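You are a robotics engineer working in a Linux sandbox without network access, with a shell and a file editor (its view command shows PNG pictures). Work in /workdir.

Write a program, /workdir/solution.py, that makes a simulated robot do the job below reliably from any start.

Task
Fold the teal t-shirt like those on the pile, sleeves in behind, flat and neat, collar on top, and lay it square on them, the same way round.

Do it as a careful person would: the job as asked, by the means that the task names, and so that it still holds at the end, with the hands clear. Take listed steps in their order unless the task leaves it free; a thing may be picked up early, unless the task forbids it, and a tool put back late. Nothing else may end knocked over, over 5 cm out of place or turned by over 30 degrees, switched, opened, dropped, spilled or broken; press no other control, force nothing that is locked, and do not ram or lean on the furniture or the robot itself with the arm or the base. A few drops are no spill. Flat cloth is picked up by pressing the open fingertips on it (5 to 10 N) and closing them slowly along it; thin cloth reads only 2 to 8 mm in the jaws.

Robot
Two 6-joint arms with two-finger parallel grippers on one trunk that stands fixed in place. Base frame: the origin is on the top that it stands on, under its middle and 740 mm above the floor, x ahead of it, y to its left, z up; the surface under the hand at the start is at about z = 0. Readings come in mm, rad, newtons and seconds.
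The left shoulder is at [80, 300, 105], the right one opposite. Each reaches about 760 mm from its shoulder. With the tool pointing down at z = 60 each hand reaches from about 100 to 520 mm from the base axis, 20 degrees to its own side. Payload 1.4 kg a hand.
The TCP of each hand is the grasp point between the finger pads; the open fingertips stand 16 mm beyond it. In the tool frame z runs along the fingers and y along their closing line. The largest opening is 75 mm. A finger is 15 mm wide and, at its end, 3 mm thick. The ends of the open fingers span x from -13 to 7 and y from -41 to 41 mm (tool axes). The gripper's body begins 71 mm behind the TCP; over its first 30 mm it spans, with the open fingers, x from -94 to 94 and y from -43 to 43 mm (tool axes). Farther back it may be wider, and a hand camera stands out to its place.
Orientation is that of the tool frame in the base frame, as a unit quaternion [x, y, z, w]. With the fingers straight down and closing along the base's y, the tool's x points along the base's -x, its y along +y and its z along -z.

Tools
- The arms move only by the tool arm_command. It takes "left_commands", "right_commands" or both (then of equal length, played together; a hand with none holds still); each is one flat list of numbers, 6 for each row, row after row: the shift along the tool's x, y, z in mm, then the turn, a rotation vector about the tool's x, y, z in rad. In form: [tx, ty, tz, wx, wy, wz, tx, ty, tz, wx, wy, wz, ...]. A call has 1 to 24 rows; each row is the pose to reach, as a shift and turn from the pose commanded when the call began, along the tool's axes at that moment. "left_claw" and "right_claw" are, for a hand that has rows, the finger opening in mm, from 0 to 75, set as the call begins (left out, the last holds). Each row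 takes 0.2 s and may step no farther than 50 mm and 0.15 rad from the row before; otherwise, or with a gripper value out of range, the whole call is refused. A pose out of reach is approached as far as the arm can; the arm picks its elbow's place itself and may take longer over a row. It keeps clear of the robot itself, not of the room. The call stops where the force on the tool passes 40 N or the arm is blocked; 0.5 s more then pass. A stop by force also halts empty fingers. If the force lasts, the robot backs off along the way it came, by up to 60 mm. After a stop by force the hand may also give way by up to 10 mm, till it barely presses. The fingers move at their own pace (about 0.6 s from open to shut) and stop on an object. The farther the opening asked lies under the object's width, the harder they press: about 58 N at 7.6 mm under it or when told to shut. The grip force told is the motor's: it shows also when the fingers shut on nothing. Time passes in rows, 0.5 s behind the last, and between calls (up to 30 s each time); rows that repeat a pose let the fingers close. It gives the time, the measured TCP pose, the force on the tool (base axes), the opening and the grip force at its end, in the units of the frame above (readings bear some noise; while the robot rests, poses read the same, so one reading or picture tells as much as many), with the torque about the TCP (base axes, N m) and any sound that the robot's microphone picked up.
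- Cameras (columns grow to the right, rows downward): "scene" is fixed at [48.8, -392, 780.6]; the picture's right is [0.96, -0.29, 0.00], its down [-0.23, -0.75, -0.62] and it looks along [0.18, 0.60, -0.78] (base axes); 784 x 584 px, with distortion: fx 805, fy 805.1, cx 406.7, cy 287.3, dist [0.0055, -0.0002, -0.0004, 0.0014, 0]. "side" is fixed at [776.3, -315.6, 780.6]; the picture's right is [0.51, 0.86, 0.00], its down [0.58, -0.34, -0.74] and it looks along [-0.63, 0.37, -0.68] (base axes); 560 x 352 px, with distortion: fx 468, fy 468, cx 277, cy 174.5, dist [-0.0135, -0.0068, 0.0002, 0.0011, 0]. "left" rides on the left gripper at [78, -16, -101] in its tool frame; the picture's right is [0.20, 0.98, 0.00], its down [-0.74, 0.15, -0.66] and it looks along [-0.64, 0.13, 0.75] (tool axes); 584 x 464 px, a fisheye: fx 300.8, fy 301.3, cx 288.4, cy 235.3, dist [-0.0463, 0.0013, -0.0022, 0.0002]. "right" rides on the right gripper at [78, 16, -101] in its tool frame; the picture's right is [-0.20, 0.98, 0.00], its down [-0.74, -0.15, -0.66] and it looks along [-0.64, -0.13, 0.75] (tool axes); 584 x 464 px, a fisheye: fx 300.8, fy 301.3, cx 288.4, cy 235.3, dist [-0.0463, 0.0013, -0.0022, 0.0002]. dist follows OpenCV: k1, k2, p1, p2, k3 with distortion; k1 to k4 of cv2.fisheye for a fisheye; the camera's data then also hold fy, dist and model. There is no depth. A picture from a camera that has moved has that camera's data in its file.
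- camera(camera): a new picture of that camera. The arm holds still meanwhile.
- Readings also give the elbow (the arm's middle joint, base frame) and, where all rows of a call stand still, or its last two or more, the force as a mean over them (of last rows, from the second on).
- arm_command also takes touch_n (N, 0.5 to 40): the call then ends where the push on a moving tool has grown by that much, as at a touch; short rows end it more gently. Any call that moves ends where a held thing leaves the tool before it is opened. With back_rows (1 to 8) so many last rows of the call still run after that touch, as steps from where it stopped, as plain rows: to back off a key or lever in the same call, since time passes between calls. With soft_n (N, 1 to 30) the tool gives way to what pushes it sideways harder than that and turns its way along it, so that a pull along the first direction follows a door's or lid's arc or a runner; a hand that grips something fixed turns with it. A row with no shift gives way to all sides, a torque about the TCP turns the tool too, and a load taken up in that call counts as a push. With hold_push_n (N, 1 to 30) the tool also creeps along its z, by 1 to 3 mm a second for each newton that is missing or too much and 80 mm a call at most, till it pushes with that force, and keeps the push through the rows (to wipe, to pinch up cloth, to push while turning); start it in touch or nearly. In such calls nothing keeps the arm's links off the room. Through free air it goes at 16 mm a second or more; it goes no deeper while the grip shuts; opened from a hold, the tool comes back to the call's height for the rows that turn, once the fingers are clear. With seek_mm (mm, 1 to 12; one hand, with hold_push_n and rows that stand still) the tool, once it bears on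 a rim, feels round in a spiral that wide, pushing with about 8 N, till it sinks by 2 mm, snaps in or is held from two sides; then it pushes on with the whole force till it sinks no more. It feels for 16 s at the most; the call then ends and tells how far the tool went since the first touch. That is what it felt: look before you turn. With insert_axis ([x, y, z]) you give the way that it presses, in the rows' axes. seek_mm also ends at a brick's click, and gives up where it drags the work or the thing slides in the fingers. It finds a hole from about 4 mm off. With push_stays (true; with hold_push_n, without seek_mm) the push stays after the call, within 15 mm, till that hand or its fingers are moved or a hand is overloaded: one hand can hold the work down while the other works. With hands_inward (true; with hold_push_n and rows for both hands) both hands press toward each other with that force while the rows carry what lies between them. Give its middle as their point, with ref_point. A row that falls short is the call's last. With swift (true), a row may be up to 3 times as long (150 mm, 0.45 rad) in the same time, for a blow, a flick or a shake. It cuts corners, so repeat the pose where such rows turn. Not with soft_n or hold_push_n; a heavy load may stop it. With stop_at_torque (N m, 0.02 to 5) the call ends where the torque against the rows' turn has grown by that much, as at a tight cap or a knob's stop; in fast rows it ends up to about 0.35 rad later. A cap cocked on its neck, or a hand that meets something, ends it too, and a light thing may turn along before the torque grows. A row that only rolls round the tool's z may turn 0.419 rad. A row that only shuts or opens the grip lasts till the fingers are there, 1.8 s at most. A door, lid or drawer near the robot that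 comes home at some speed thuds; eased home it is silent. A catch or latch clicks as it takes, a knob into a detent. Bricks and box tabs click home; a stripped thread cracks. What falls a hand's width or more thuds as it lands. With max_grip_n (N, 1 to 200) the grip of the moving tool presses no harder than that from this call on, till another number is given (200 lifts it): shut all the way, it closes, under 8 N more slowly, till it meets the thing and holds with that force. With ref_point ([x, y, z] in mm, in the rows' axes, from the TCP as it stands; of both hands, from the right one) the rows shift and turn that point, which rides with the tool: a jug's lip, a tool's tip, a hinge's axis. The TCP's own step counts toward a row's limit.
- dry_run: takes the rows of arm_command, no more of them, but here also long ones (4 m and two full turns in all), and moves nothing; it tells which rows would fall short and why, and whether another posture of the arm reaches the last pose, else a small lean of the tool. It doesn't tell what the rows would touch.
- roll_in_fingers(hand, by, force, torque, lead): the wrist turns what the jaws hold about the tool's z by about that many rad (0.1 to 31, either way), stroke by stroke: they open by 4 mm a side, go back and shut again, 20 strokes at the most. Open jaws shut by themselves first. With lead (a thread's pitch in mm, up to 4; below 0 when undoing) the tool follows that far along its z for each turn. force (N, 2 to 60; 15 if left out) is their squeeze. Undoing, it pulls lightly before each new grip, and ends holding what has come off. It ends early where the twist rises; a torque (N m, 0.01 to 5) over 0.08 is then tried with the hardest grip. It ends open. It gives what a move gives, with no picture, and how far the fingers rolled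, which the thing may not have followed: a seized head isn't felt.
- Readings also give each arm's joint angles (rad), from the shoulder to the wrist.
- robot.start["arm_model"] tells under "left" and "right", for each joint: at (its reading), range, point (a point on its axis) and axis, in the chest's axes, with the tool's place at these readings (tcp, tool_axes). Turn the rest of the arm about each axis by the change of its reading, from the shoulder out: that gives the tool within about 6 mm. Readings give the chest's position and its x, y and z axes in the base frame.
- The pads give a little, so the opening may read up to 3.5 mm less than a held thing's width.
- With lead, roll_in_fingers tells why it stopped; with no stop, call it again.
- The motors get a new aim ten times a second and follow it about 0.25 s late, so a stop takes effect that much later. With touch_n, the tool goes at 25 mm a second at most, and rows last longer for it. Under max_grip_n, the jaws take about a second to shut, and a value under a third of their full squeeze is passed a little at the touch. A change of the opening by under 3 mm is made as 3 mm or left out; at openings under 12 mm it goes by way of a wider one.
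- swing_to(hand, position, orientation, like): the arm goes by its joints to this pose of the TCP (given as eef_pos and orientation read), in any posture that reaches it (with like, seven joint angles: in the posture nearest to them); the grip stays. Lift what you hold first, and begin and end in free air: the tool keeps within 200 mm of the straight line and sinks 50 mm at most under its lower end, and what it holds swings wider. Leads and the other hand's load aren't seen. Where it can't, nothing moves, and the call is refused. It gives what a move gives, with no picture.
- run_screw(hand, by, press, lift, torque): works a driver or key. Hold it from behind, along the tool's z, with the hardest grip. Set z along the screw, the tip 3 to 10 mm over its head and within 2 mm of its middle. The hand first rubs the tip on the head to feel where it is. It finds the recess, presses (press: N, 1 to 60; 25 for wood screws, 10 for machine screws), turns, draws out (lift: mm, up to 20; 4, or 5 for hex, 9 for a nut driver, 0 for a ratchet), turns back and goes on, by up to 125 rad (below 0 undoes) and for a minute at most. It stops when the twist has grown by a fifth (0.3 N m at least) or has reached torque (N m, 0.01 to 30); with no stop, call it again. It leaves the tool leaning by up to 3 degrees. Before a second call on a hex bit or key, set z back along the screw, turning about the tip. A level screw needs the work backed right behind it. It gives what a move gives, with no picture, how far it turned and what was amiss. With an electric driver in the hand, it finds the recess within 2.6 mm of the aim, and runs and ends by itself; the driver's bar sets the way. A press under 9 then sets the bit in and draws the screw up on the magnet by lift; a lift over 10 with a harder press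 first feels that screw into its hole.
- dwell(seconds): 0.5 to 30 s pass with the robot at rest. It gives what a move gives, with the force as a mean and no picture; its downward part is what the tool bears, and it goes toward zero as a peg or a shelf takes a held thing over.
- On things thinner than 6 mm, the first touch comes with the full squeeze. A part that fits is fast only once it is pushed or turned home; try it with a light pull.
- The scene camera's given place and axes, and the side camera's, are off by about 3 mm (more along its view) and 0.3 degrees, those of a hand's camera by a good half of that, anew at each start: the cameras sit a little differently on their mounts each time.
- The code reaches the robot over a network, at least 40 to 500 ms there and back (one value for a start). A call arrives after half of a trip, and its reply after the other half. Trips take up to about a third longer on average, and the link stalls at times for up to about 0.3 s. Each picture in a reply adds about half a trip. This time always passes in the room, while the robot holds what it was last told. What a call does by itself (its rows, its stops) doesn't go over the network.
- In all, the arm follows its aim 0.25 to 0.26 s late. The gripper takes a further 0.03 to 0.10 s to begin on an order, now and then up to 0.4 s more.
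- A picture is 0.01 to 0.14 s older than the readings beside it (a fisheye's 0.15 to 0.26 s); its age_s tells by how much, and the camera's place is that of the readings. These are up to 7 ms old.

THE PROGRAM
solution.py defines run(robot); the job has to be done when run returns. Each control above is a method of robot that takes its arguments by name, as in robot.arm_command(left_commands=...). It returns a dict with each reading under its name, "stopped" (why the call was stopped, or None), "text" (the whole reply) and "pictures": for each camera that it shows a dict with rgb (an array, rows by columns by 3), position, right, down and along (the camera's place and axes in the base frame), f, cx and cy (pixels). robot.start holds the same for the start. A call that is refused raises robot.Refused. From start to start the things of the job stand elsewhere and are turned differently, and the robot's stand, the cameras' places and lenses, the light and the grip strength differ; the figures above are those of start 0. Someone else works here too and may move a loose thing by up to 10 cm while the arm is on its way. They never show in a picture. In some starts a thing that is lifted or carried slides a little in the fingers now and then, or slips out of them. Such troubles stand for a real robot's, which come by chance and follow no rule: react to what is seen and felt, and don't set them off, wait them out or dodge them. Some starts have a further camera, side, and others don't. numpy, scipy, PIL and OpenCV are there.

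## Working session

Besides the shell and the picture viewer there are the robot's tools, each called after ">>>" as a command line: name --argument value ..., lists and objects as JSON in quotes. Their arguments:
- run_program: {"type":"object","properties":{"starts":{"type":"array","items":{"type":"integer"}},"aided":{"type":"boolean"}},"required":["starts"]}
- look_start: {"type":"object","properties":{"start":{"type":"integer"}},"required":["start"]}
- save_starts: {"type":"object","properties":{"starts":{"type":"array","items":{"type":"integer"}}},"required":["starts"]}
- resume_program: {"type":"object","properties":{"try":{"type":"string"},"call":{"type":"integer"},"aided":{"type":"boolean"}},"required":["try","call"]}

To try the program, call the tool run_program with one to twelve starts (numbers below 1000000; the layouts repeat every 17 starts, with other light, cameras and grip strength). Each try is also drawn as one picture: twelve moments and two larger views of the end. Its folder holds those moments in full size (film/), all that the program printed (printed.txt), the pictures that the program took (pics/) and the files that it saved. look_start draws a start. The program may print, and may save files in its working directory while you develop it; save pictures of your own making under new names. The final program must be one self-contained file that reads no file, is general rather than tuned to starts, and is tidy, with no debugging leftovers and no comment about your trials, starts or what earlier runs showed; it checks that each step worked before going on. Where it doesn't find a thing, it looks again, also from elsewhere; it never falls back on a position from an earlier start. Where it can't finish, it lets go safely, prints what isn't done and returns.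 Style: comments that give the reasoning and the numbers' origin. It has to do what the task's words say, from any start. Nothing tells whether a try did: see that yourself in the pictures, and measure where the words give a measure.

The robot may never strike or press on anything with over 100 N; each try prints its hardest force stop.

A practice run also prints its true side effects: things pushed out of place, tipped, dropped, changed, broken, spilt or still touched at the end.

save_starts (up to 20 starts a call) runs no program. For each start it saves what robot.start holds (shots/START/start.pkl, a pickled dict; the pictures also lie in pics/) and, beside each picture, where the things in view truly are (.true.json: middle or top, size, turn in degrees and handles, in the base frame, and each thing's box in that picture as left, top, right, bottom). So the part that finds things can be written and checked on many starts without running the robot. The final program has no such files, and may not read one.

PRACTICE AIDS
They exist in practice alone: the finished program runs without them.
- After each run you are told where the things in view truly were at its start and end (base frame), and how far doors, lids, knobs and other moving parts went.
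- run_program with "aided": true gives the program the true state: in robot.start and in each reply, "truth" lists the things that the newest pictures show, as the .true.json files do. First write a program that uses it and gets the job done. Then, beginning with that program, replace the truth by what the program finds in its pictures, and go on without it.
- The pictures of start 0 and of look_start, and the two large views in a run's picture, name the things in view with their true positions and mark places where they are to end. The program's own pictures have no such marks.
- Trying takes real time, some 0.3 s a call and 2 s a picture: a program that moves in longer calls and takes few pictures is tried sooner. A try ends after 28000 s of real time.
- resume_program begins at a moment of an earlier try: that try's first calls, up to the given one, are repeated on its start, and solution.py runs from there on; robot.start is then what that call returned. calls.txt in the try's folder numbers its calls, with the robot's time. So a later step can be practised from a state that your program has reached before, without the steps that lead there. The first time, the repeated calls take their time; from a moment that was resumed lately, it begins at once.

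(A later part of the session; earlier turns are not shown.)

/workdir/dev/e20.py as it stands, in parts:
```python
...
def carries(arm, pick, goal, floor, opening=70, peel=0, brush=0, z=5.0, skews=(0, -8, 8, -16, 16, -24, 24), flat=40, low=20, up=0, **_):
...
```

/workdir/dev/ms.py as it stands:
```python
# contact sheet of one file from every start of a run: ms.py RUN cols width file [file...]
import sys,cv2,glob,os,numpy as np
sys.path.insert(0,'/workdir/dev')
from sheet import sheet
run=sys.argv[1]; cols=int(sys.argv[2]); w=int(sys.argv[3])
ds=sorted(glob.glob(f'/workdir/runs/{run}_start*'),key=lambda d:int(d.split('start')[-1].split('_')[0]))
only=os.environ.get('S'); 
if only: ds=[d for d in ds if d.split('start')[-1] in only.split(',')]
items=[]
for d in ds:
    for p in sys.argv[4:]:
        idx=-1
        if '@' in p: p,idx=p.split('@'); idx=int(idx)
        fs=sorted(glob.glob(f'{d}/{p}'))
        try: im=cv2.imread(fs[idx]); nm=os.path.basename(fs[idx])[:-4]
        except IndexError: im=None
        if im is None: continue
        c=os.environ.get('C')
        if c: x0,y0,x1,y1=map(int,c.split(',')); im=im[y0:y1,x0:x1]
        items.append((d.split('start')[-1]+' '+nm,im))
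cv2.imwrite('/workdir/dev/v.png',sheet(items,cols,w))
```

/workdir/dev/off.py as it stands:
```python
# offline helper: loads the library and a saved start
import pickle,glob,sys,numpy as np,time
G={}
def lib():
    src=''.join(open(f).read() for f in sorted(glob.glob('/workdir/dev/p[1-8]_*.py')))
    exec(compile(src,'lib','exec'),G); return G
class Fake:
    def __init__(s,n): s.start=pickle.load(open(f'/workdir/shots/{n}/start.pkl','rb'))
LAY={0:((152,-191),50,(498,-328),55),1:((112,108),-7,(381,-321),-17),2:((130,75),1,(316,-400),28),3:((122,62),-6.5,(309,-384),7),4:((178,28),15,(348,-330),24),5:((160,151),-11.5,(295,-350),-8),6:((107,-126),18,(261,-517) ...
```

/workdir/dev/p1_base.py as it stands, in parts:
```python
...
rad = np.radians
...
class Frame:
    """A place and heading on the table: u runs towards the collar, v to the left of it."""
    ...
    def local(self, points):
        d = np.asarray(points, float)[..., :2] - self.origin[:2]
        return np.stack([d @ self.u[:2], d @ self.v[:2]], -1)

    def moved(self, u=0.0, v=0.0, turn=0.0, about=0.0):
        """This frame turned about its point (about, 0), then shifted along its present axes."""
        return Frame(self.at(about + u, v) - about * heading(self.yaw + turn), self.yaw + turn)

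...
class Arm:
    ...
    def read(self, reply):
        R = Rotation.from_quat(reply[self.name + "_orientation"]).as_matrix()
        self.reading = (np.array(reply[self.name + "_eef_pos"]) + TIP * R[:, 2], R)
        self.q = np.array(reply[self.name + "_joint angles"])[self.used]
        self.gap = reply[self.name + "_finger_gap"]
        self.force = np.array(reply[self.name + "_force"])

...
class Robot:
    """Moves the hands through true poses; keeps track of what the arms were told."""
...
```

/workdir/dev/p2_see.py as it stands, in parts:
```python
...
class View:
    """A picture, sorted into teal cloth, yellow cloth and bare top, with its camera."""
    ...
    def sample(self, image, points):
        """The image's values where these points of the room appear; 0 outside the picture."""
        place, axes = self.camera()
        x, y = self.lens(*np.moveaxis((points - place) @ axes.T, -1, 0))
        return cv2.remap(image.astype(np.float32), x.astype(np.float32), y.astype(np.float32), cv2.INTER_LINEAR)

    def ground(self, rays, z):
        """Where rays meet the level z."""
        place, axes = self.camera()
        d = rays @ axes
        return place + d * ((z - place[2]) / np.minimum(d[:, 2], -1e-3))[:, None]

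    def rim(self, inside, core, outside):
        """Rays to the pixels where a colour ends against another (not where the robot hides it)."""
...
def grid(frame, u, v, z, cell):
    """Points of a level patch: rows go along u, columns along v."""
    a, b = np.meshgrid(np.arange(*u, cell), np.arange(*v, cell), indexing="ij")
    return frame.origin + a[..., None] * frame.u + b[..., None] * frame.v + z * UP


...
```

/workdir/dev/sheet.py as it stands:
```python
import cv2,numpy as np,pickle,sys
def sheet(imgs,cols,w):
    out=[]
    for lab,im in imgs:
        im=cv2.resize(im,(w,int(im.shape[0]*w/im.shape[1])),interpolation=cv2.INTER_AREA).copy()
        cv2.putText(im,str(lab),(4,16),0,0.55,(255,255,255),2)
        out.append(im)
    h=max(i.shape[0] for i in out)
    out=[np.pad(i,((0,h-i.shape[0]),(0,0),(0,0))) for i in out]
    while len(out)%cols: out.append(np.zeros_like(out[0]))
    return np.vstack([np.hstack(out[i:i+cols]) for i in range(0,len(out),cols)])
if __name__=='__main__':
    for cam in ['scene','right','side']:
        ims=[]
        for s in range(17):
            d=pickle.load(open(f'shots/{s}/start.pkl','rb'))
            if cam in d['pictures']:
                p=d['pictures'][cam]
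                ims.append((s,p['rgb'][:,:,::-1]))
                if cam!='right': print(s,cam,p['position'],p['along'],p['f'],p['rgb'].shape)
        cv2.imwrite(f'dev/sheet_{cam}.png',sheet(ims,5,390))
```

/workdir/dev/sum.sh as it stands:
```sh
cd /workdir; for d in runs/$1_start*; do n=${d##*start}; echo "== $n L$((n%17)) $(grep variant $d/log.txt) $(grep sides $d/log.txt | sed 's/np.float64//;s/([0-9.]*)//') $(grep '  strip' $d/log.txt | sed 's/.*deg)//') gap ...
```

```bash
cd /workdir/dev; sh sum.sh 021; sh sum.sh 020; python3 ms.py 021 4 400 end.png; cp v.png v1.png; python3 ms.py 020 4 400 end.png
```

```text
== 408 L0 variant 0 sides (, 1, (120, -163, 49.7 deg), 40, 0)  70.6 92.3 92.6 gaps 4.0   pitch: 18, skew: 0 top 81
== 415 L7 variant 0 sides (, -1, (230, -114, 57.9 deg), 0, 0)  73.9 88.8 89.0 gaps 4.8   pitch: 9, skew: 0 top 84
== 417 L9 variant 0 sides (, -1, (161, 11, 17.8 deg), 0, 0)  70.8 87.4 87.6 gaps 6.9   pitch: 9, skew: 0 top 80
== 425 L0 variant 1 sides (, 1, (153, -184, 59.7 deg), 40, 10)  78.6 82.9 87.4 gaps 6.5   pitch: 18, skew: 0 top 84
== 432 L7 variant 1 sides (, -1, (228, -109, 57.9 deg), 0, 0)  66.4 89.4 85.2 gaps 6.8   pitch: 18, skew: 8 top 84
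== 434 L9 variant 1 sides (, -1, (158, 17, 17.7 deg), 0, 0)  78.1 89.7 78.8 gaps 6.8   pitch: -18, skew: 0 top 94
== 442 L0 variant 2 sides (, 1, (149, -185, 59.6 deg), 40, 10)  73.0 96.1 87.0 gaps 4.3   pitch: 9, skew: 0 top 88
== 449 L7 variant 2 sides (, -1, (228, -110, 57.8 deg), 0, 0)  81.0 87.7 88.6 gaps 6.1   pitch: 9, skew: 0 top 93
== 451 L9 variant 2 sides (, -1, (157, 15, 17.8 deg), 0, 0)  90.2 98.8 75.6 gaps 4.4   pitch: -26, skew: 0 top 85
== 459 L0 variant 3 sides (, 1, (120, -165, 49.6 deg), 40, 0)  72.6 91.4 93.0 gaps 4.7   pitch: 9, skew: 0 top 80
== 466 L7 variant 3 sides (, -1, (229, -109, 57.7 deg), 0, 0)  74.7 91.8 89.2 gaps 4.4   pitch: 9, skew: 0 top 93
== 468 L9 variant 3 sides (, -1, (159, 16, 17.8 deg), 0, 0)  83.5 87.0 86.8 gaps 4.6   pitch: -9, skew: 8 top 83
== 340 L0 variant 0 sides (, -1, (152, -188, 49.8 deg), 0, 0)  63.1 89.5 91.8 gaps 7.2   pitch: 18, skew: 0 top 78
== 341 L1 variant 0 sides (, -1, (96, -10, -7.5 deg), 120, 0)  63.6 91.8 89.4 gaps 7.2   pitch: 18, skew: 0 top 85
== 344 L4 variant 0 sides (, -1, (203, -46, 25.3 deg), 40, 10)  67.9 87.3 85.3 gaps 7.0   pitch: 0, skew: 0 top 81
== 345 L5 variant 0 sides (, -1, (129, -6, -11.5 deg), 160, 0)  70.0 81.1 79.3 gaps 8.6   pitch: 9, skew: 0 top 86
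cut short: None ['right hand out of reach, approached as far as the arm can: row 12 (row 12: joint 4 at its end (1 is at the shoulder); short by 4.0 mm and 0.017 rad)']
cut short: None ['right hand out of reach, approached as far as the arm can: row 13 (row 13: joint 4 at its end (1 is at the shoulder); short by 5.0 mm and 0.017 rad)']
cut short: None ['right hand out of reach, approached as far as the arm can: row 12 (row 12: joint 4 at its end (1 is at the shoulder); short by 8.0 mm and 0.07 rad)']
== 347 L7 variant 0 sides (, -1, (227, -112, 57.9 deg), 0, 0)  62.2 85.5 82.7 gaps 7.8   pitch: 9, skew: 0 top 85
== 349 L9 variant 0 sides (, -1, (158, 15, 17.8 deg), 0, 0)  73.2 83.5 84.4 gaps 7.2   pitch: 0, skew: 8 top 85
cut short: None ['left hand out of reach, approached as far as the arm can: row 15 (row 15: joint 4 at its end (1 is at the shoulder); short by 4.0 mm and 0.052 rad)']
cut short: None ['left hand out of reach, approached as far as the arm can: row 14 (row 14: joint 4 at its end (1 is at the shoulder); short by 5.0 mm and 0.052 rad)']
cut short: None ['left hand out of reach, approached as far as the arm can: row 1 (row 1: joint 4 at its end (1 is at the shoulder); short by 5.0 mm and 0.052 rad)']
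cut short: None ['left hand out of reach, approached as far as the arm can: row 5 (row 5: joint 4 at its end (1 is at the shoulder); short by 3.0 mm and 0.017 rad)']
cut short: None ['left hand out of reach, approached as far as the arm can: row 6 (row 6: joint 4 at its end (1 is at the shoulder); short by 4.0 mm and 0.0 rad)']
== 357 L0 variant 1 sides (, -1, (149, -188, 49.8 deg), 0, 0)  85.0 83.9 90.8 gaps   pitch: 9, skew: 0 top 87
== 358 L1 variant 1 sides (, -1, (100, -8, -7.5 deg), 120, 0)  83.7 88.1 91.5 gaps   pitch: 0, skew: 0 top 90
== 361 L4 variant 1 sides (, -1, (200, -44, 25.4 deg), 40, 10)  92.6 80.9 82.6 gaps   pitch: 0, skew: 0 top 91
== 362 L5 variant 1 sides (, -1, (129, -8, -11.4 deg), 160, 0)  87.2 84.1 83.8 gaps   pitch: 0, skew: 0 top 89
cut short: None ['right hand out of reach, approached as far as the arm can: row 14 (row 14: joint 4 at its end (1 is at the shoulder); short by 8.0 mm and 0.07 rad)']
== 364 L7 variant 1 sides (, -1, (228, -112, 57.7 deg), 0, 0)  88.8 76.7 85.3 gaps   pitch: 9, skew: 0 top 91
cut short: None ["left hand out of reach, approached as far as the arm can: row 11 (row 11: the arm would meet the robot's body; short by 10.0 mm and 0.0 rad)"]
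== 366 L9 variant 1 sides (, -1, (162, 16, 17.7 deg), 0, 0)  85.4 82.1 81.4 gaps   pitch: -9, skew: 0 top 82
cut short: None ['left hand out of reach, approached as far as the arm can: row 15 (row 15: joint 4 at its end (1 is at the shoulder); short by 7.0 mm and 0.105 rad)']
cut short: None ['left hand out of reach, approached as far as the arm can: row 14 (row 14: joint 4 at its end (1 is at the shoulder); short by 10.0 mm and 0.105 rad)']
cut short: None ['left hand out of reach, approached as far as the arm can: row 10 (row 10: joint 4 at its end (1 is at the shoulder); short by 15.0 mm and 0.122 rad)']
cut short: None ['left hand out of reach, approached as far as the arm can: row 1 (row 1: joint 4 at its end (1 is at the shoulder); short by 13.0 mm and 0.105 rad)']
cut short: None ['left hand out of reach, approached as far as the arm can: row 4 (row 4: joint 4 at its end (1 is at the shoulder); short by 3.0 mm and 0.035 rad)']
cut short: None ['left hand out of reach, approached as far as the arm can: row 5 (row 5: joint 4 at its end (1 is at the shoulder); short by 3.0 mm and 0.017 rad)']
```

View /workdir/dev/v.png

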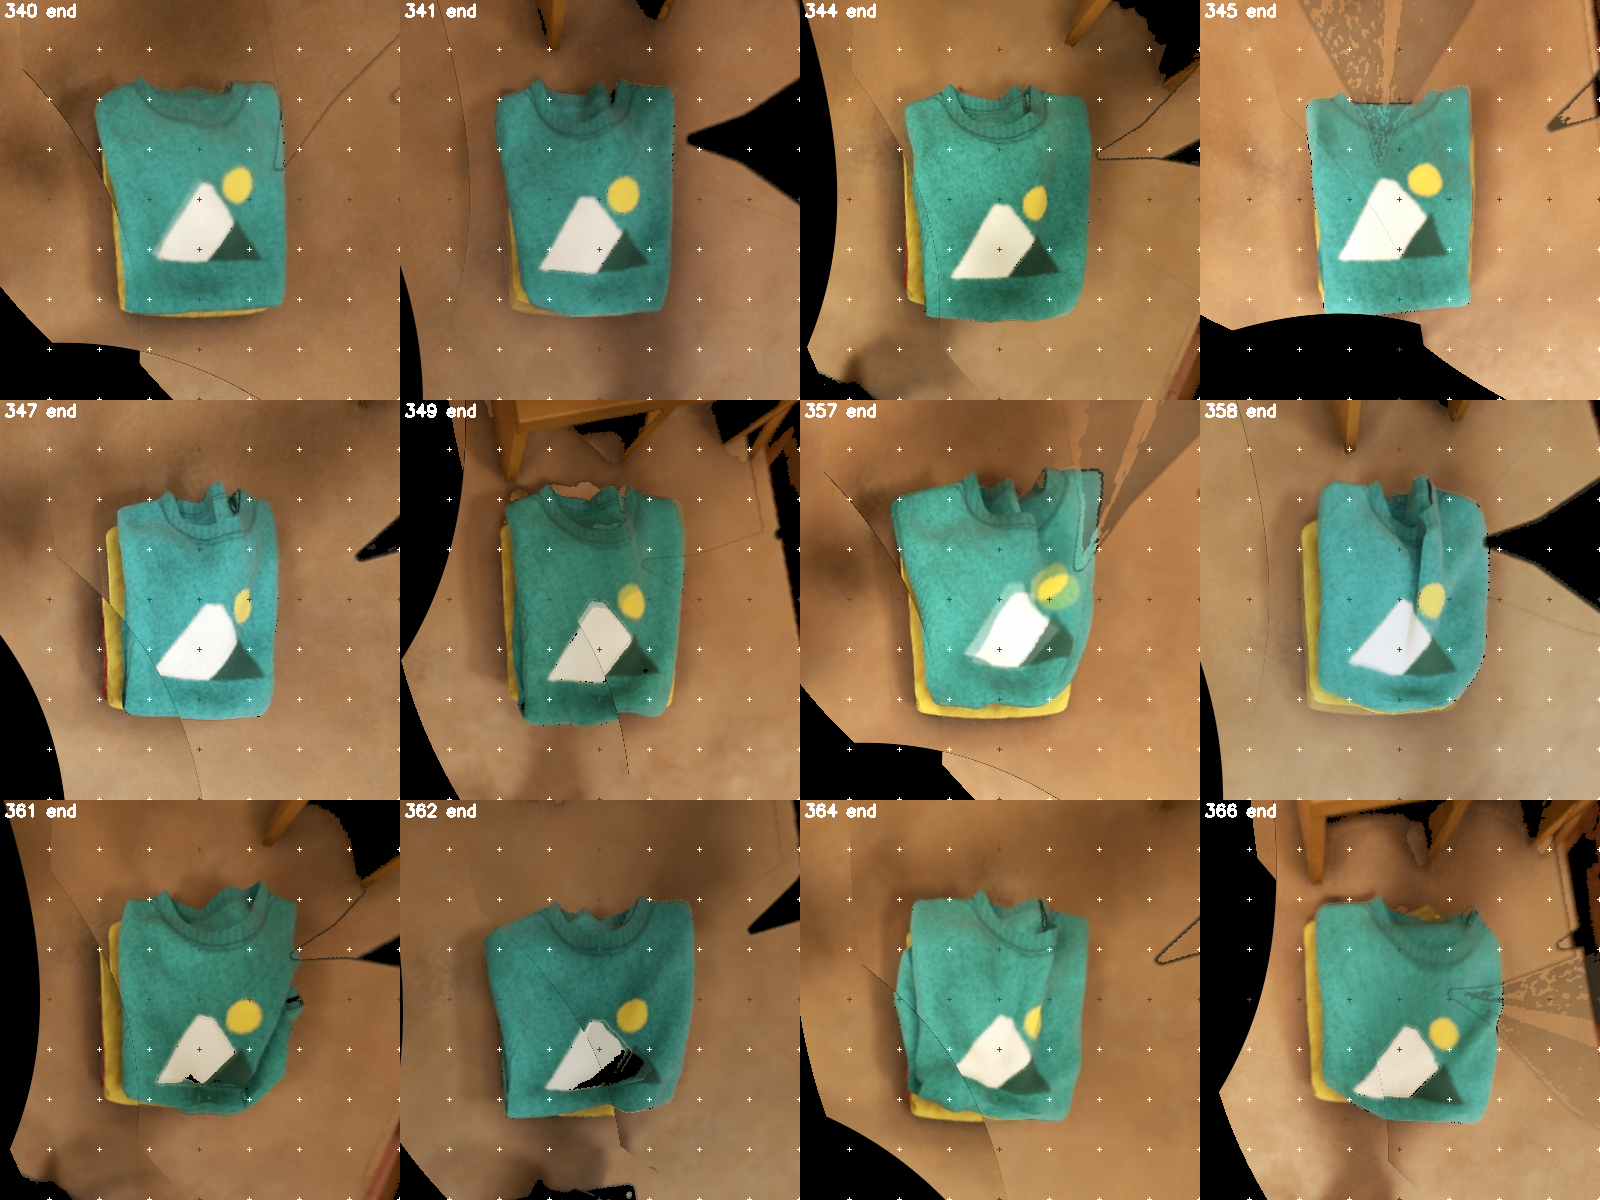

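```bash
cd /workdir/dev; cat > t15.py <<'E'
from off import *
import cv2
from sheet import sheet
globals().update(lib())
def load(p):
    vs=[]
    for pic,cam in pickle.load(open(p,'rb')):
        v=View(pic); v.place,v.axes=cam; v.arm=None; v.hand=pic.get('model')=='fisheye'; vs.append(v)
    return vs
if __name__=='__main__':
    items=[]
    for d in sorted(glob.glob('/workdir/runs/018_start*')):
        n=int(d.split('start')[-1]); L=LAY[n%17]
        try: vs=load(d+'/pile.pkl'); T=pickle.load(open(d+'/pile_truth.pkl','rb'))
        except Exception as e: print(n,e); continue
        y=T['folded yellow t-shirt']
        if not items: print(y, len(vs))
        f=Frame(L[2],rad(L[3])); P=grid(f,(-150,150),(-150,150),42,.75)
        for v in vs[:1]:
            im=v.sample(v.picture['rgb'],P).astype('u1')[::-1,::-1,::-1].copy(); items.append((str(n),im))
    cv2.imwrite('v.png',sheet(items,4,400))
E
python3 t15.py
```

```text
{'name': 'folded yellow t-shirt', 'centre': [498.0, -328.0, 31.0], 'size': [189.0, 229.0, 21.0], 'yaw': -35.0, 'tilt': 0, 'foot_top_z': [21.0, 42.0]} 2
```

View /workdir/dev/v.png

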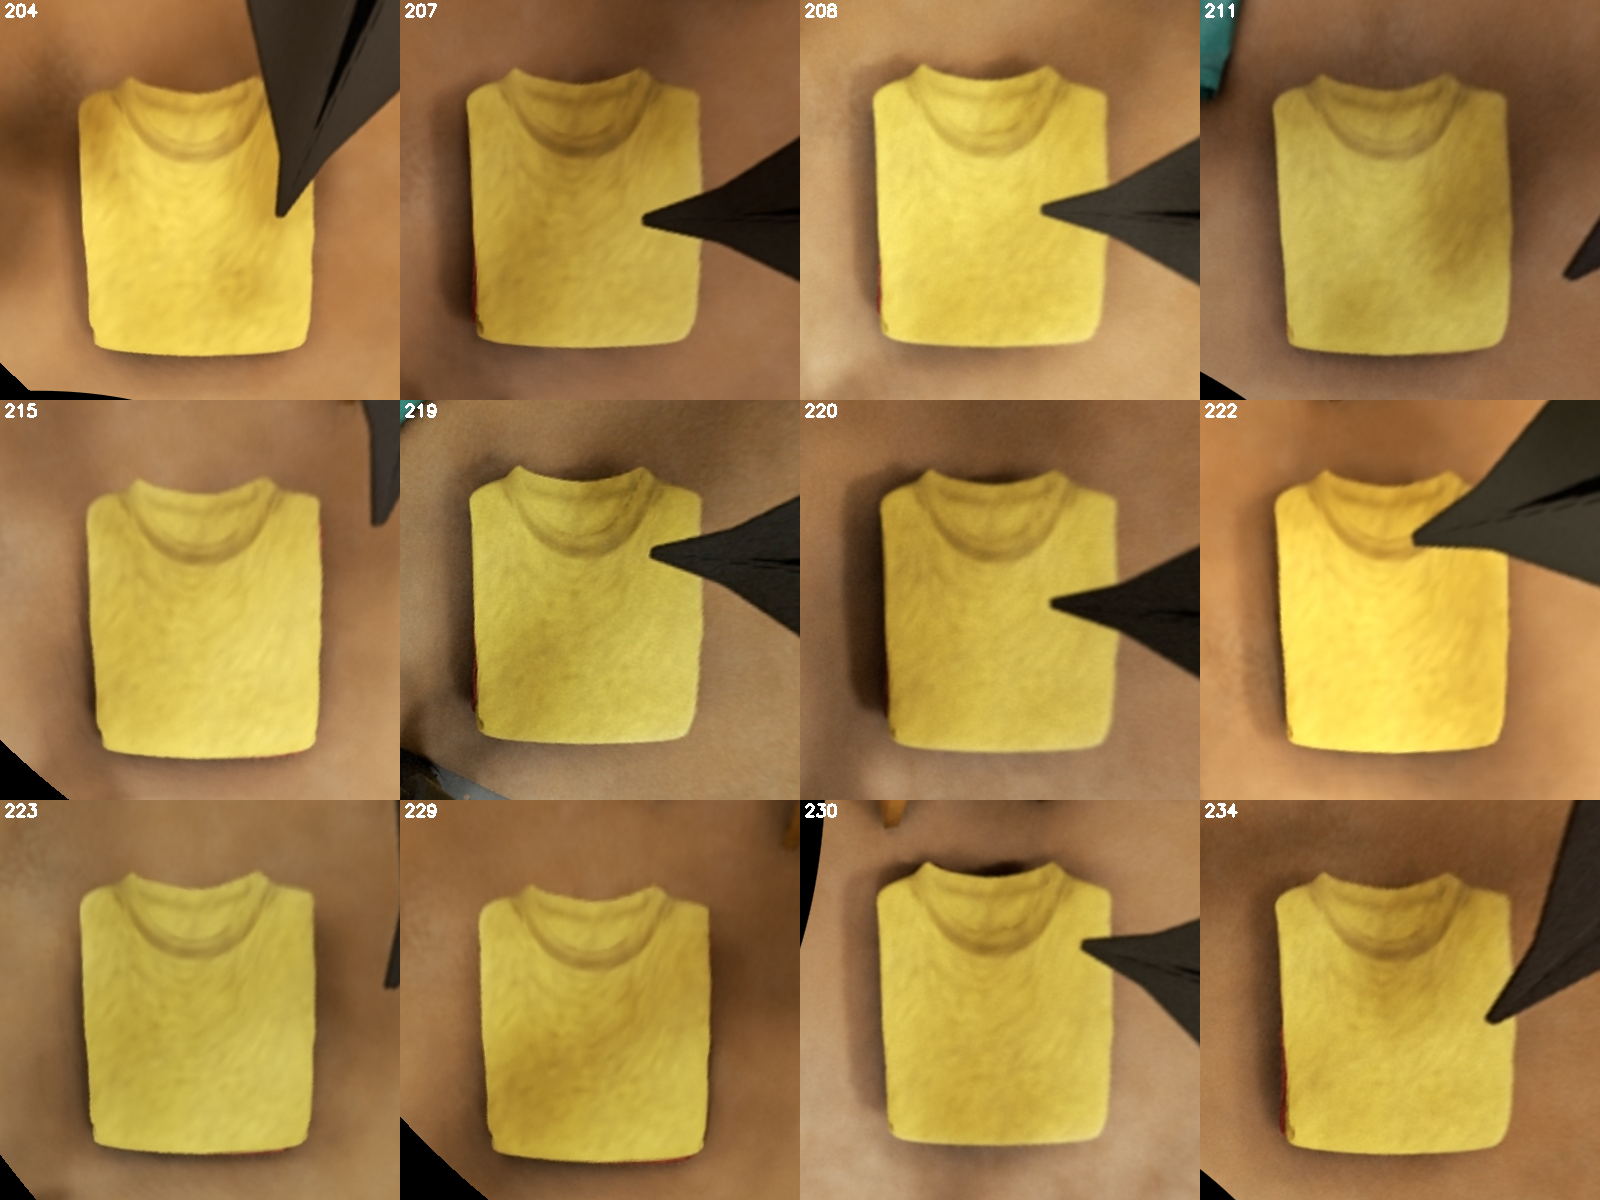

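```bash
cd /workdir/dev; cat > t16.py <<'E'
from t15 import *
data=[]
for d in sorted(glob.glob('/workdir/runs/018_start*')):
    n=int(d.split('start')[-1]); L=LAY[n%17]
    vs=load(d+'/pile.pkl'); T=pickle.load(open(d+'/pile_truth.pkl','rb')); y=T['folded yellow t-shirt']
    f=Frame(y['centre'],rad(y['yaw']+90)); print(n,f,L[2:],[v.place.round().tolist() for v in vs], T.get('folded red t-shirt'))
    data.append((n,f,vs))
ims=[]
for z in (25,32):
    im=np.full((750,750,3),255,'u1')
    for n,f,vs in data:
        for v in vs:
            y=(v.warm+v.green>0.09)&(v.green<.02)
            r=v.rim(y,v.yellow,v.bare); p=f.local(v.ground(r,z))
            for u,w in p:
                if abs(u)<149 and abs(w)<149: im[int(375-u*2.5),int(375-w*2.5)]=(0,0,0)
    for a in range(-150,151,10):
        for b in range(-150,151,10): cv2.circle(im,(int(375-b*2.5),int(375-a*2.5)),2 if a%50==0 and b%50==0 else 0,(0,0,255),-1)
    ims.append(im)
cv2.imwrite('v.png',np.hstack(ims))
E
python3 t16.py
```

```text
204 (498, -328, 55.0 deg) ((498, -328), 55) [[384.0, -442.0, 256.0], [342.0, -293.0, 295.0]] {'name': 'folded red t-shirt', 'centre': [507.0, -318.0, 10.0], 'size': [189.0, 229.0, 21.0], 'yaw': -37.0, 'tilt': 0, 'foot_top_z': [-2.0, 22.0]}
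207 (309, -384, 7.0 deg) ((309, -384), 7) [[188.0, -238.0, 282.0], [215.0, -302.0, 301.0]] {'name': 'folded red t-shirt', 'centre': [322.0, -386.0, 10.0], 'size': [189.0, 229.0, 21.0], 'yaw': -85.0, 'tilt': 0, 'foot_top_z': [-2.0, 22.0]}
208 (348, -330, 24.0 deg) ((348, -330), 24) [[251.0, -211.0, 290.0], [287.0, -277.0, 285.0]] {'name': 'folded red t-shirt', 'centre': [360.0, -333.0, 10.0], 'size': [189.0, 229.0, 21.0], 'yaw': -69.0, 'tilt': 0, 'foot_top_z': [-2.0, 22.0]}
211 (423, -302, 74.0 deg) ((423, -302), 74) [[264.0, -445.0, 303.0], [310.0, -343.0, 300.0]] {'name': 'folded red t-shirt', 'centre': [435.0, -297.0, 10.0], 'size': [189.0, 229.0, 21.0], 'yaw': -18.0, 'tilt': 0, 'foot_top_z': [-2.0, 22.0]}
215 (299, -408, 14.0 deg) ((299, -408), 14) [[120.0, -455.0, 304.0], [238.0, -397.0, 252.0]] {'name': 'folded red t-shirt', 'centre': [312.0, -407.0, 10.0], 'size': [189.0, 229.0, 21.0], 'yaw': -78.0, 'tilt': 0, 'foot_top_z': [-2.0, 22.0]}
219 (271, -352, 25.0 deg) ((271, -352), 25) [[178.0, -218.0, 282.0], [192.0, -355.0, 251.0]] {'name': 'folded red t-shirt', 'centre': [283.0, -356.0, 10.0], 'size': [189.0, 229.0, 21.0], 'yaw': -68.0, 'tilt': 0, 'foot_top_z': [-2.0, 22.0]}
220 (338, -437, 5.0 deg) ((338, -437), 5) [[298.0, -291.0, 290.0], [300.0, -329.0, 301.0]] {'name': 'folded red t-shirt', 'centre': [352.0, -441.0, 10.0], 'size': [189.0, 229.0, 21.0], 'yaw': -88.0, 'tilt': 0, 'foot_top_z': [-2.0, 22.0]}
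222 (381, -321, -17.0 deg) ((381, -321), -17) [[269.0, -172.0, 351.0], [324.0, -233.0, 350.0]] {'name': 'folded red t-shirt', 'centre': [388.0, -331.0, 10.0], 'size': [189.0, 229.0, 21.0], 'yaw': -109.0, 'tilt': 0, 'foot_top_z': [-2.0, 22.0]}
223 (316, -400, 28.0 deg) ((316, -400), 28) [[123.0, -454.0, 304.0], [209.0, -361.0, 297.0]] {'name': 'folded red t-shirt', 'centre': [328.0, -405.0, 10.0], 'size': [189.0, 229.0, 21.0], 'yaw': -64.0, 'tilt': 0, 'foot_top_z': [-2.0, 22.0]}
229 (352, -386, 22.0 deg) ((352, -386), 22) [[153.0, -453.0, 319.0], [201.0, -349.0, 306.0]] {'name': 'folded red t-shirt', 'centre': [365.0, -389.0, 10.0], 'size': [189.0, 229.0, 21.0], 'yaw': -70.0, 'tilt': 0, 'foot_top_z': [-2.0, 22.0]}
230 (365, -392, -10.0 deg) ((365, -392), -10) [[379.0, -279.0, 319.0], [305.0, -378.0, 257.0]] {'name': 'folded red t-shirt', 'centre': [373.0, -406.0, 10.0], 'size': [189.0, 229.0, 21.0], 'yaw': -102.0, 'tilt': 0, 'foot_top_z': [-2.0, 22.0]}
234 (475, -335, 77.0 deg) ((475, -335), 77) [[277.0, -435.0, 301.0], [372.0, -326.0, 270.0]] {'name': 'folded red t-shirt', 'centre': [487.0, -330.0, 10.0], 'size': [189.0, 229.0, 21.0], 'yaw': -16.0, 'tilt': 0, 'foot_top_z': [-2.0, 22.0]}
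```

View /workdir/dev/v.png

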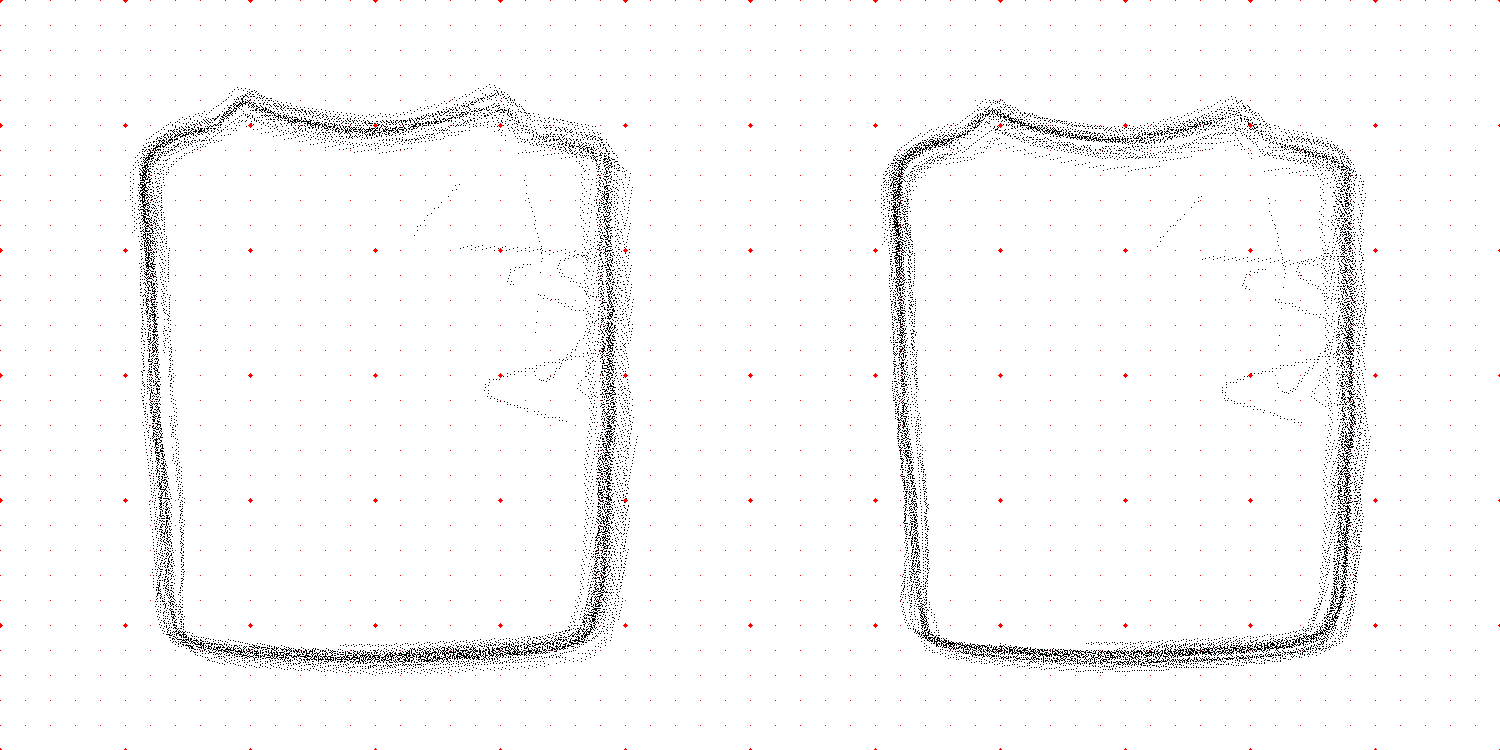

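```bash
cd /workdir/dev; cat > t17.py <<'E'
from off import *
G=lib(); exec(open('e20.py').read().split('class Resumed')[0],G); globals().update(G)
exec(open('e18.py').read().split('def clearance')[1].join(['def clearance','']).split('def perform')[0],globals())
for n in map(int,sys.argv[1:]):
    L=LAY[n]; bot=Robot(Fake(n)); A=bot.arms; f=Frame(L[0],rad(L[1])); pile=Frame(L[2],rad(L[3]))
    print('layout',n,L)
    t0=time.time()
    for t in (-20,-10,0,10,20,30,40):
        row=[]
        for d in (-40,0,40,80,120,160,200):
            g=f.moved(0,-d,rad(t),about=217)
            w=next(carries(A['right'],g.moved(203),pile.moved(-114),42,skews=(0,)),None)
            row.append('      -     ' if w is None else '%3d f%+d p%+3d'%(w.cost,w.info['flip']//90,w.info['pitch']))
        print('  t%4d'%t,' | '.join(row))
    print(time.time()-t0)
E
python3 t17.py 1 2 3 4 5 6 8 9 > /tmp/a.txt & python3 t17.py 10 11 13 14 15 16 > /tmp/b.txt; wait; cat /tmp/a.txt /tmp/b.txt | grep -v '^[0-9]' | grep -vE '^  t.{4}( +- +\|?){7}$'; tail -1 /tmp/b.txt
```

```text
layout 1 ((112, 108), -7, (381, -321), -17)
  t -20  55 f+1 p+26 |  42 f+1 p+26 |  36 f+1 p+26 |  27 f+1 p+18 |  24 f+1 p+18 |  21 f+1 p+18 |  21 f+1 p+18
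  t -10  42 f+1 p+18 |  31 f+1 p+18 |  25 f+1 p+18 |  21 f+1 p+18 |  19 f+1 p +9 |  19 f+1 p+18 |  16 f+1 p +9
  t   0  33 f+1 p+18 |  26 f+1 p+18 |  20 f+1 p +9 |  16 f+1 p +9 |  16 f+1 p +9 |  14 f+1 p +9 |  14 f+1 p +9
  t  10  28 f+1 p+18 |  22 f+1 p +9 |  17 f+1 p +9 |  14 f+1 p +9 |  14 f+1 p +9 |  13 f+1 p +0 |  13 f+1 p +9
  t  20  23 f+1 p+18 |  17 f+1 p +9 |  14 f+1 p +9 |  12 f+1 p +0 |  11 f+1 p +0 |   9 f-1 p -9 |   9 f-1 p -9
  t  30  32 f+1 p+26 |  15 f+1 p +9 |  12 f+1 p +0 |   9 f-1 p -9 |   8 f-1 p +0 |   8 f-1 p +0 |   8 f-1 p +0
  t  40  12 f-1 p -9 |   9 f-1 p +0 |   8 f-1 p +0 |   8 f-1 p +0 |   8 f-1 p +0 |   8 f-1 p +0 |   8 f-1 p +0
layout 2 ((130, 75), 1, (316, -400), 28)
  t  10       -      |       -      |       -      |       -      |       -      |  22 f-1 p +0 |  10 f-1 p +0
  t  20       -      |       -      |       -      |       -      |  10 f-1 p +0 |  10 f-1 p +0 |  10 f-1 p +0
  t  30       -      |  11 f-1 p +0 |  15 f-1 p +9 |  10 f-1 p +0 |  10 f-1 p +0 |  10 f-1 p +0 |  10 f-1 p +0
  t  40       -      |  11 f-1 p +0 |  10 f-1 p +0 |  10 f-1 p +0 |  10 f-1 p +0 |  10 f-1 p +0 |  10 f-1 p +0
layout 3 ((122, 62), -6.5, (309, -384), 7)
  t -20       -      |       -      |       -      |       -      | 228 f+1 p -9 | 153 f+1 p -9 | 148 f+1 p -9
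  t -10       -      |       -      |       -      |       -      | 133 f+1 p -9 |  61 f+1 p -9 |  53 f+1 p -9
  t   0       -      |       -      |       -      |  39 f+1 p -9 |  34 f+1 p -9 |  31 f+1 p -9 |  26 f+1 p -9
  t  10       -      |       -      |       -      |  28 f+1 p -9 |  26 f+1 p -9 |  22 f-1 p -9 |  15 f-1 p -9
  t  20       -      |       -      |       -      |  23 f+1 p -9 |  15 f-1 p -9 |  13 f-1 p +0 |  15 f-1 p +0
  t  30       -      |  16 f-1 p -9 |  13 f-1 p +0 |  13 f-1 p +0 |  13 f-1 p +0 |  13 f-1 p +0 |  13 f-1 p +0
  t  40  15 f-1 p +0 |  13 f-1 p +0 |  13 f-1 p +0 |  13 f-1 p +0 |  13 f-1 p +0 |  13 f-1 p +0 |  14 f-1 p +9
layout 4 ((178, 28), 15, (348, -330), 24)
  t -20       -      |       -      |       -      |       -      |       -      |       -      |  25 f-1 p-18
  t -10       -      |       -      |       -      |       -      |       -      |  13 f-1 p -9 |  11 f-1 p +0
  t   0       -      |       -      |  25 f-1 p-18 |  13 f-1 p -9 |  12 f-1 p +0 |  11 f-1 p +0 |  11 f-1 p +0
  t  10  27 f-1 p-18 |  15 f-1 p -9 |  12 f-1 p +0 |  12 f-1 p +0 |  11 f-1 p +0 |  11 f-1 p +0 |  11 f-1 p +0
  t  20       -      |       -      |  15 f-1 p -9 |  12 f-1 p +0 |  12 f-1 p +0 |  11 f-1 p +0 |  11 f-1 p +9
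  t  30       -      |       -      |       -      |  12 f-1 p +0 |  12 f-1 p +0 |  11 f-1 p +9 |  11 f-1 p +9
  t  40       -      |       -      |  27 f+1 p-18 |  13 f-1 p +9 |  12 f-1 p +0 |  12 f-1 p +0 |  13 f-1 p +9
layout 5 ((160, 151), -11.5, (295, -350), -8)
  t -20       -      |       -      |       -      | 146 f+1 p +9 |  58 f+1 p +9 |  51 f+1 p +9 |  32 f+1 p +9
  t -10       -      |       -      |       -      |  36 f+1 p +9 |  27 f+1 p +9 |  22 f+1 p +9 |  21 f+1 p +9
  t   0       -      |       -      |       -      |  24 f+1 p +9 |  19 f+1 p +9 |  18 f+1 p +9 |  16 f+1 p +9
  t  10       -      |       -      |       -      |  19 f+1 p +9 |  16 f+1 p +9 |  16 f+1 p +9 |  16 f+1 p +0
  t  20       -      |       -      |       -      |  16 f+1 p +9 |  16 f+1 p +9 |  13 f+1 p +0 |  13 f+1 p +0
  t  30       -      |       -      |       -      |  16 f+1 p +9 |  13 f+1 p +0 |  12 f-1 p +0 |  12 f-1 p +0
  t  40       -      |       -      |  13 f-1 p +0 |  13 f-1 p +0 |  12 f-1 p +0 |  12 f-1 p +0 |  12 f-1 p +0
layout 6 ((107, -126), 18, (261, -517), -26)
  t -20       -      |       -      |       -      |  22 f-1 p-18 |  22 f-1 p-18 |  22 f+1 p-18 |  12 f-1 p +9
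  t -10       -      |  36 f-1 p-26 |  22 f-1 p-18 |  22 f+1 p-18 |  12 f-1 p +9 |  12 f-1 p +9 |  10 f-1 p +9
  t   0  22 f-1 p-18 |  22 f+1 p-18 |  22 f+1 p-18 |  12 f-1 p +9 |  10 f-1 p +9 |  10 f-1 p +9 |  10 f-1 p +9
  t  10  22 f+1 p-18 |  12 f-1 p +9 |  10 f-1 p +9 |  10 f-1 p +9 |  10 f-1 p +9 |  10 f-1 p +9 |  10 f-1 p +9
  t  20  10 f-1 p +9 |  10 f-1 p +9 |  10 f-1 p +9 |  10 f-1 p +9 |  10 f-1 p +9 |  10 f-1 p +9 |  10 f-1 p +9
  t  30  10 f-1 p +9 |  10 f-1 p +9 |  10 f-1 p +9 |  10 f-1 p +9 |  10 f-1 p +9 |  11 f-1 p +9 |  12 f-1 p +9
  t  40  10 f-1 p +9 |  10 f-1 p +9 |  10 f-1 p +9 |  10 f-1 p +9 |  12 f-1 p +9 |  12 f-1 p +9 |  12 f-1 p +9
layout 8 ((165, 82), 2, (352, -386), 22)
  t   0       -      |       -      |       -      |       -      |       -      |       -      |  15 f-1 p -9
  t  10       -      |       -      |       -      |       -      |  16 f-1 p -9 |  10 f-1 p +0 |  10 f-1 p +0
  t  20       -      |       -      |  18 f-1 p -9 |  11 f-1 p +0 |  10 f-1 p +0 |  10 f-1 p +0 |  10 f-1 p +0
  t  30       -      |       -      |  11 f-1 p +0 |  10 f-1 p +0 |  10 f-1 p +0 |  10 f-1 p +0 |  10 f-1 p +0
  t  40       -      |       -      |  11 f-1 p +0 |  11 f-1 p +0 |  10 f-1 p +0 |  10 f-1 p +0 |  10 f-1 p +0
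layout 9 ((156, 14), 18, (365, -392), -10)
  t -20       -      |       -      |  20 f+1 p +9 |  17 f+1 p +9 |  13 f+1 p +0 |  11 f+1 p +0 |   9 f+1 p +0
  t -10       -      |       -      |  17 f+1 p +9 |  14 f+1 p +9 |  11 f+1 p +0 |   9 f+1 p +0 |   9 f-1 p +0
  t   0       -      |  53 f-1 p-35 |  15 f+1 p +9 |  11 f+1 p +0 |   9 f-1 p +0 |   9 f-1 p +0 |   8 f+1 p +0
  t  10  14 f-1 p -9 |  11 f-1 p +0 |  11 f-1 p +0 |   9 f-1 p +0 |   9 f-1 p +0 |   8 f+1 p +0 |   8 f+1 p +0
  t  20  22 f-1 p-18 |  14 f-1 p -9 |   9 f+1 p +0 |   9 f+1 p +0 |   8 f+1 p +0 |   8 f+1 p +0 |   8 f+1 p +0
  t  30       -      |       -      |   9 f+1 p +0 |   9 f+1 p +0 |   8 f+1 p +0 |   8 f+1 p +0 |   8 f+1 p +0
  t  40       -      |       -      |   9 f+1 p +0 |   8 f+1 p +0 |   8 f+1 p +0 |  10 f+1 p -9 |  11 f-1 p +0
layout 10 ((108, -17), 11.5, (287, -400), -28)
  t -20  23 f+1 p+18 |  19 f+1 p +9 |  15 f+1 p +9 |  13 f+1 p +9 |  13 f+1 p +9 |  13 f+1 p +0 |  10 f+1 p +0
  t -10  19 f+1 p +9 |  15 f+1 p +9 |  13 f+1 p +9 |  13 f+1 p +9 |  10 f+1 p +0 |  10 f+1 p +0 |   9 f-1 p +0
  t   0  16 f+1 p +9 |  13 f+1 p +9 |  12 f+1 p +0 |  10 f+1 p +0 |  10 f+1 p +0 |   9 f-1 p +0 |   9 f-1 p +0
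  t  10  13 f+1 p +9 |  12 f+1 p +0 |  10 f+1 p +0 |   9 f-1 p +0 |   9 f-1 p +0 |   9 f-1 p +0 |   9 f-1 p +0
  t  20  10 f-1 p +0 |   9 f-1 p +0 |   9 f-1 p +0 |   9 f-1 p +0 |   9 f-1 p +0 |   9 f-1 p +0 |   9 f-1 p +0
  t  30   9 f-1 p +0 |   9 f-1 p +0 |   9 f-1 p +0 |   9 f-1 p +0 |   9 f-1 p +0 |   9 f-1 p +0 |   9 f+1 p +0
  t  40   9 f-1 p +0 |   9 f-1 p +0 |   9 f-1 p +0 |   9 f-1 p +0 |   9 f+1 p +0 |   9 f+1 p +0 |  10 f-1 p +0
layout 11 ((160, 0), 17, (299, -408), 14)
  t -20       -      |       -      |       -      |       -      |       -      |       -      |  17 f-1 p -9
  t -10       -      |       -      |       -      |       -      |       -      |  18 f-1 p -9 |  18 f-1 p -9
  t   0       -      |       -      |       -      |  18 f-1 p -9 |  18 f-1 p -9 |  18 f-1 p -9 |  18 f-1 p -9
  t  10  20 f-1 p -9 |  20 f-1 p -9 |  18 f-1 p -9 |  18 f-1 p -9 |  18 f-1 p -9 |  18 f-1 p -9 |  18 f-1 p -9
  t  20  20 f-1 p -9 |  20 f-1 p -9 |  18 f-1 p -9 |  18 f-1 p -9 |  18 f-1 p -9 |  19 f-1 p +0 |  19 f-1 p +9
  t  30       -      |  20 f-1 p -9 |  20 f-1 p -9 |  19 f-1 p +9 |  19 f-1 p +9 |  19 f-1 p +9 |  19 f-1 p +9
  t  40       -      |  27 f-1 p+18 |  20 f-1 p +0 |  20 f-1 p +0 |  19 f-1 p +9 |  20 f-1 p +0 |  20 f-1 p +0
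layout 13 ((161, -45), 40, (475, -335), 77)
  t -10       -      |       -      |       -      |       -      |       -      |       -      |  31 f-1 p+18
  t   0       -      |       -      |       -      |       -      |  31 f-1 p+18 |  31 f-1 p+18 |  31 f-1 p+18
  t  10       -      |       -      |       -      |  31 f-1 p+18 |  31 f-1 p+18 |  31 f-1 p+18 |  31 f-1 p+18
  t  20       -      |       -      |  31 f-1 p+18 |  31 f-1 p+18 |  31 f-1 p+18 |  31 f-1 p+18 |  31 f-1 p+18
  t  30  48 f-1 p+35 |  31 f-1 p+18 |  31 f-1 p+18 |  31 f-1 p+18 |  31 f-1 p+18 |  31 f-1 p+18 |  31 f-1 p+18
  t  40  32 f-1 p+18 |  31 f-1 p+18 |  31 f-1 p+18 |  31 f-1 p+18 |  31 f-1 p+18 |  31 f-1 p+18 |  33 f-1 p+18
layout 14 ((174, 164), -20, (318, -377), -8)
  t -20       -      |       -      |       -      |       -      | 334 f+1 p +0 | 333 f+1 p +0 | 331 f+1 p +0
  t -10       -      |       -      |       -      |       -      | 146 f+1 p +0 | 139 f+1 p +0 | 138 f+1 p +0
  t   0       -      |       -      |       -      |       -      |  50 f+1 p +0 |  46 f+1 p +0 |  43 f+1 p +0
  t  10       -      |       -      |       -      |  24 f+1 p +0 |  22 f+1 p +0 |  17 f+1 p +0 |  17 f+1 p +0
  t  20       -      |       -      |       -      |  18 f+1 p +0 |  14 f+1 p +0 |  14 f+1 p +0 |  13 f+1 p +0
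  t  30       -      |       -      |       -      |  14 f+1 p +0 |  12 f+1 p +0 |  10 f+1 p +0 |  10 f+1 p +0
  t  40       -      |  36 f-1 p-26 |  20 f-1 p-18 |  12 f+1 p +0 |  10 f+1 p +0 |   9 f-1 p +0 |   9 f-1 p +0
layout 15 ((159, 132), -19, (271, -352), 25)
  t  40       -      |       -      |       -      |       -      |       -      |       -      |  37 f-1 p +9
layout 16 ((156, 22), -12, (338, -437), 5)
  t -20       -      |       -      |       -      | 250 f+1 p -9 | 175 f+1 p -9 | 156 f+1 p -9 | 153 f+1 p -9
  t -10       -      |       -      |       -      |  87 f+1 p -9 |  80 f+1 p -9 |  59 f+1 p -9 |  56 f+1 p -9
  t   0       -      |       -      |       -      |  53 f+1 p -9 |  53 f+1 p -9 |  48 f+1 p -9 |  13 f-1 p -9
  t  10       -      |       -      |  50 f+1 p -9 |  45 f+1 p -9 |  24 f-1 p-18 |  13 f-1 p -9 |  11 f-1 p +0
  t  20       -      |       -      |  24 f-1 p-18 |  13 f-1 p -9 |  10 f-1 p +0 |  10 f-1 p +0 |  11 f-1 p +0
  t  30  14 f-1 p -9 |  10 f-1 p +0 |  10 f-1 p +0 |  10 f-1 p +0 |  10 f-1 p +0 |  10 f-1 p +0 |  11 f-1 p +0
  t  40  12 f-1 p +9 |  10 f-1 p +0 |  10 f-1 p +0 |  10 f-1 p +0 |  10 f-1 p +0 |  10 f-1 p +0 |  10 f-1 p +9
2.1608200073242188
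```

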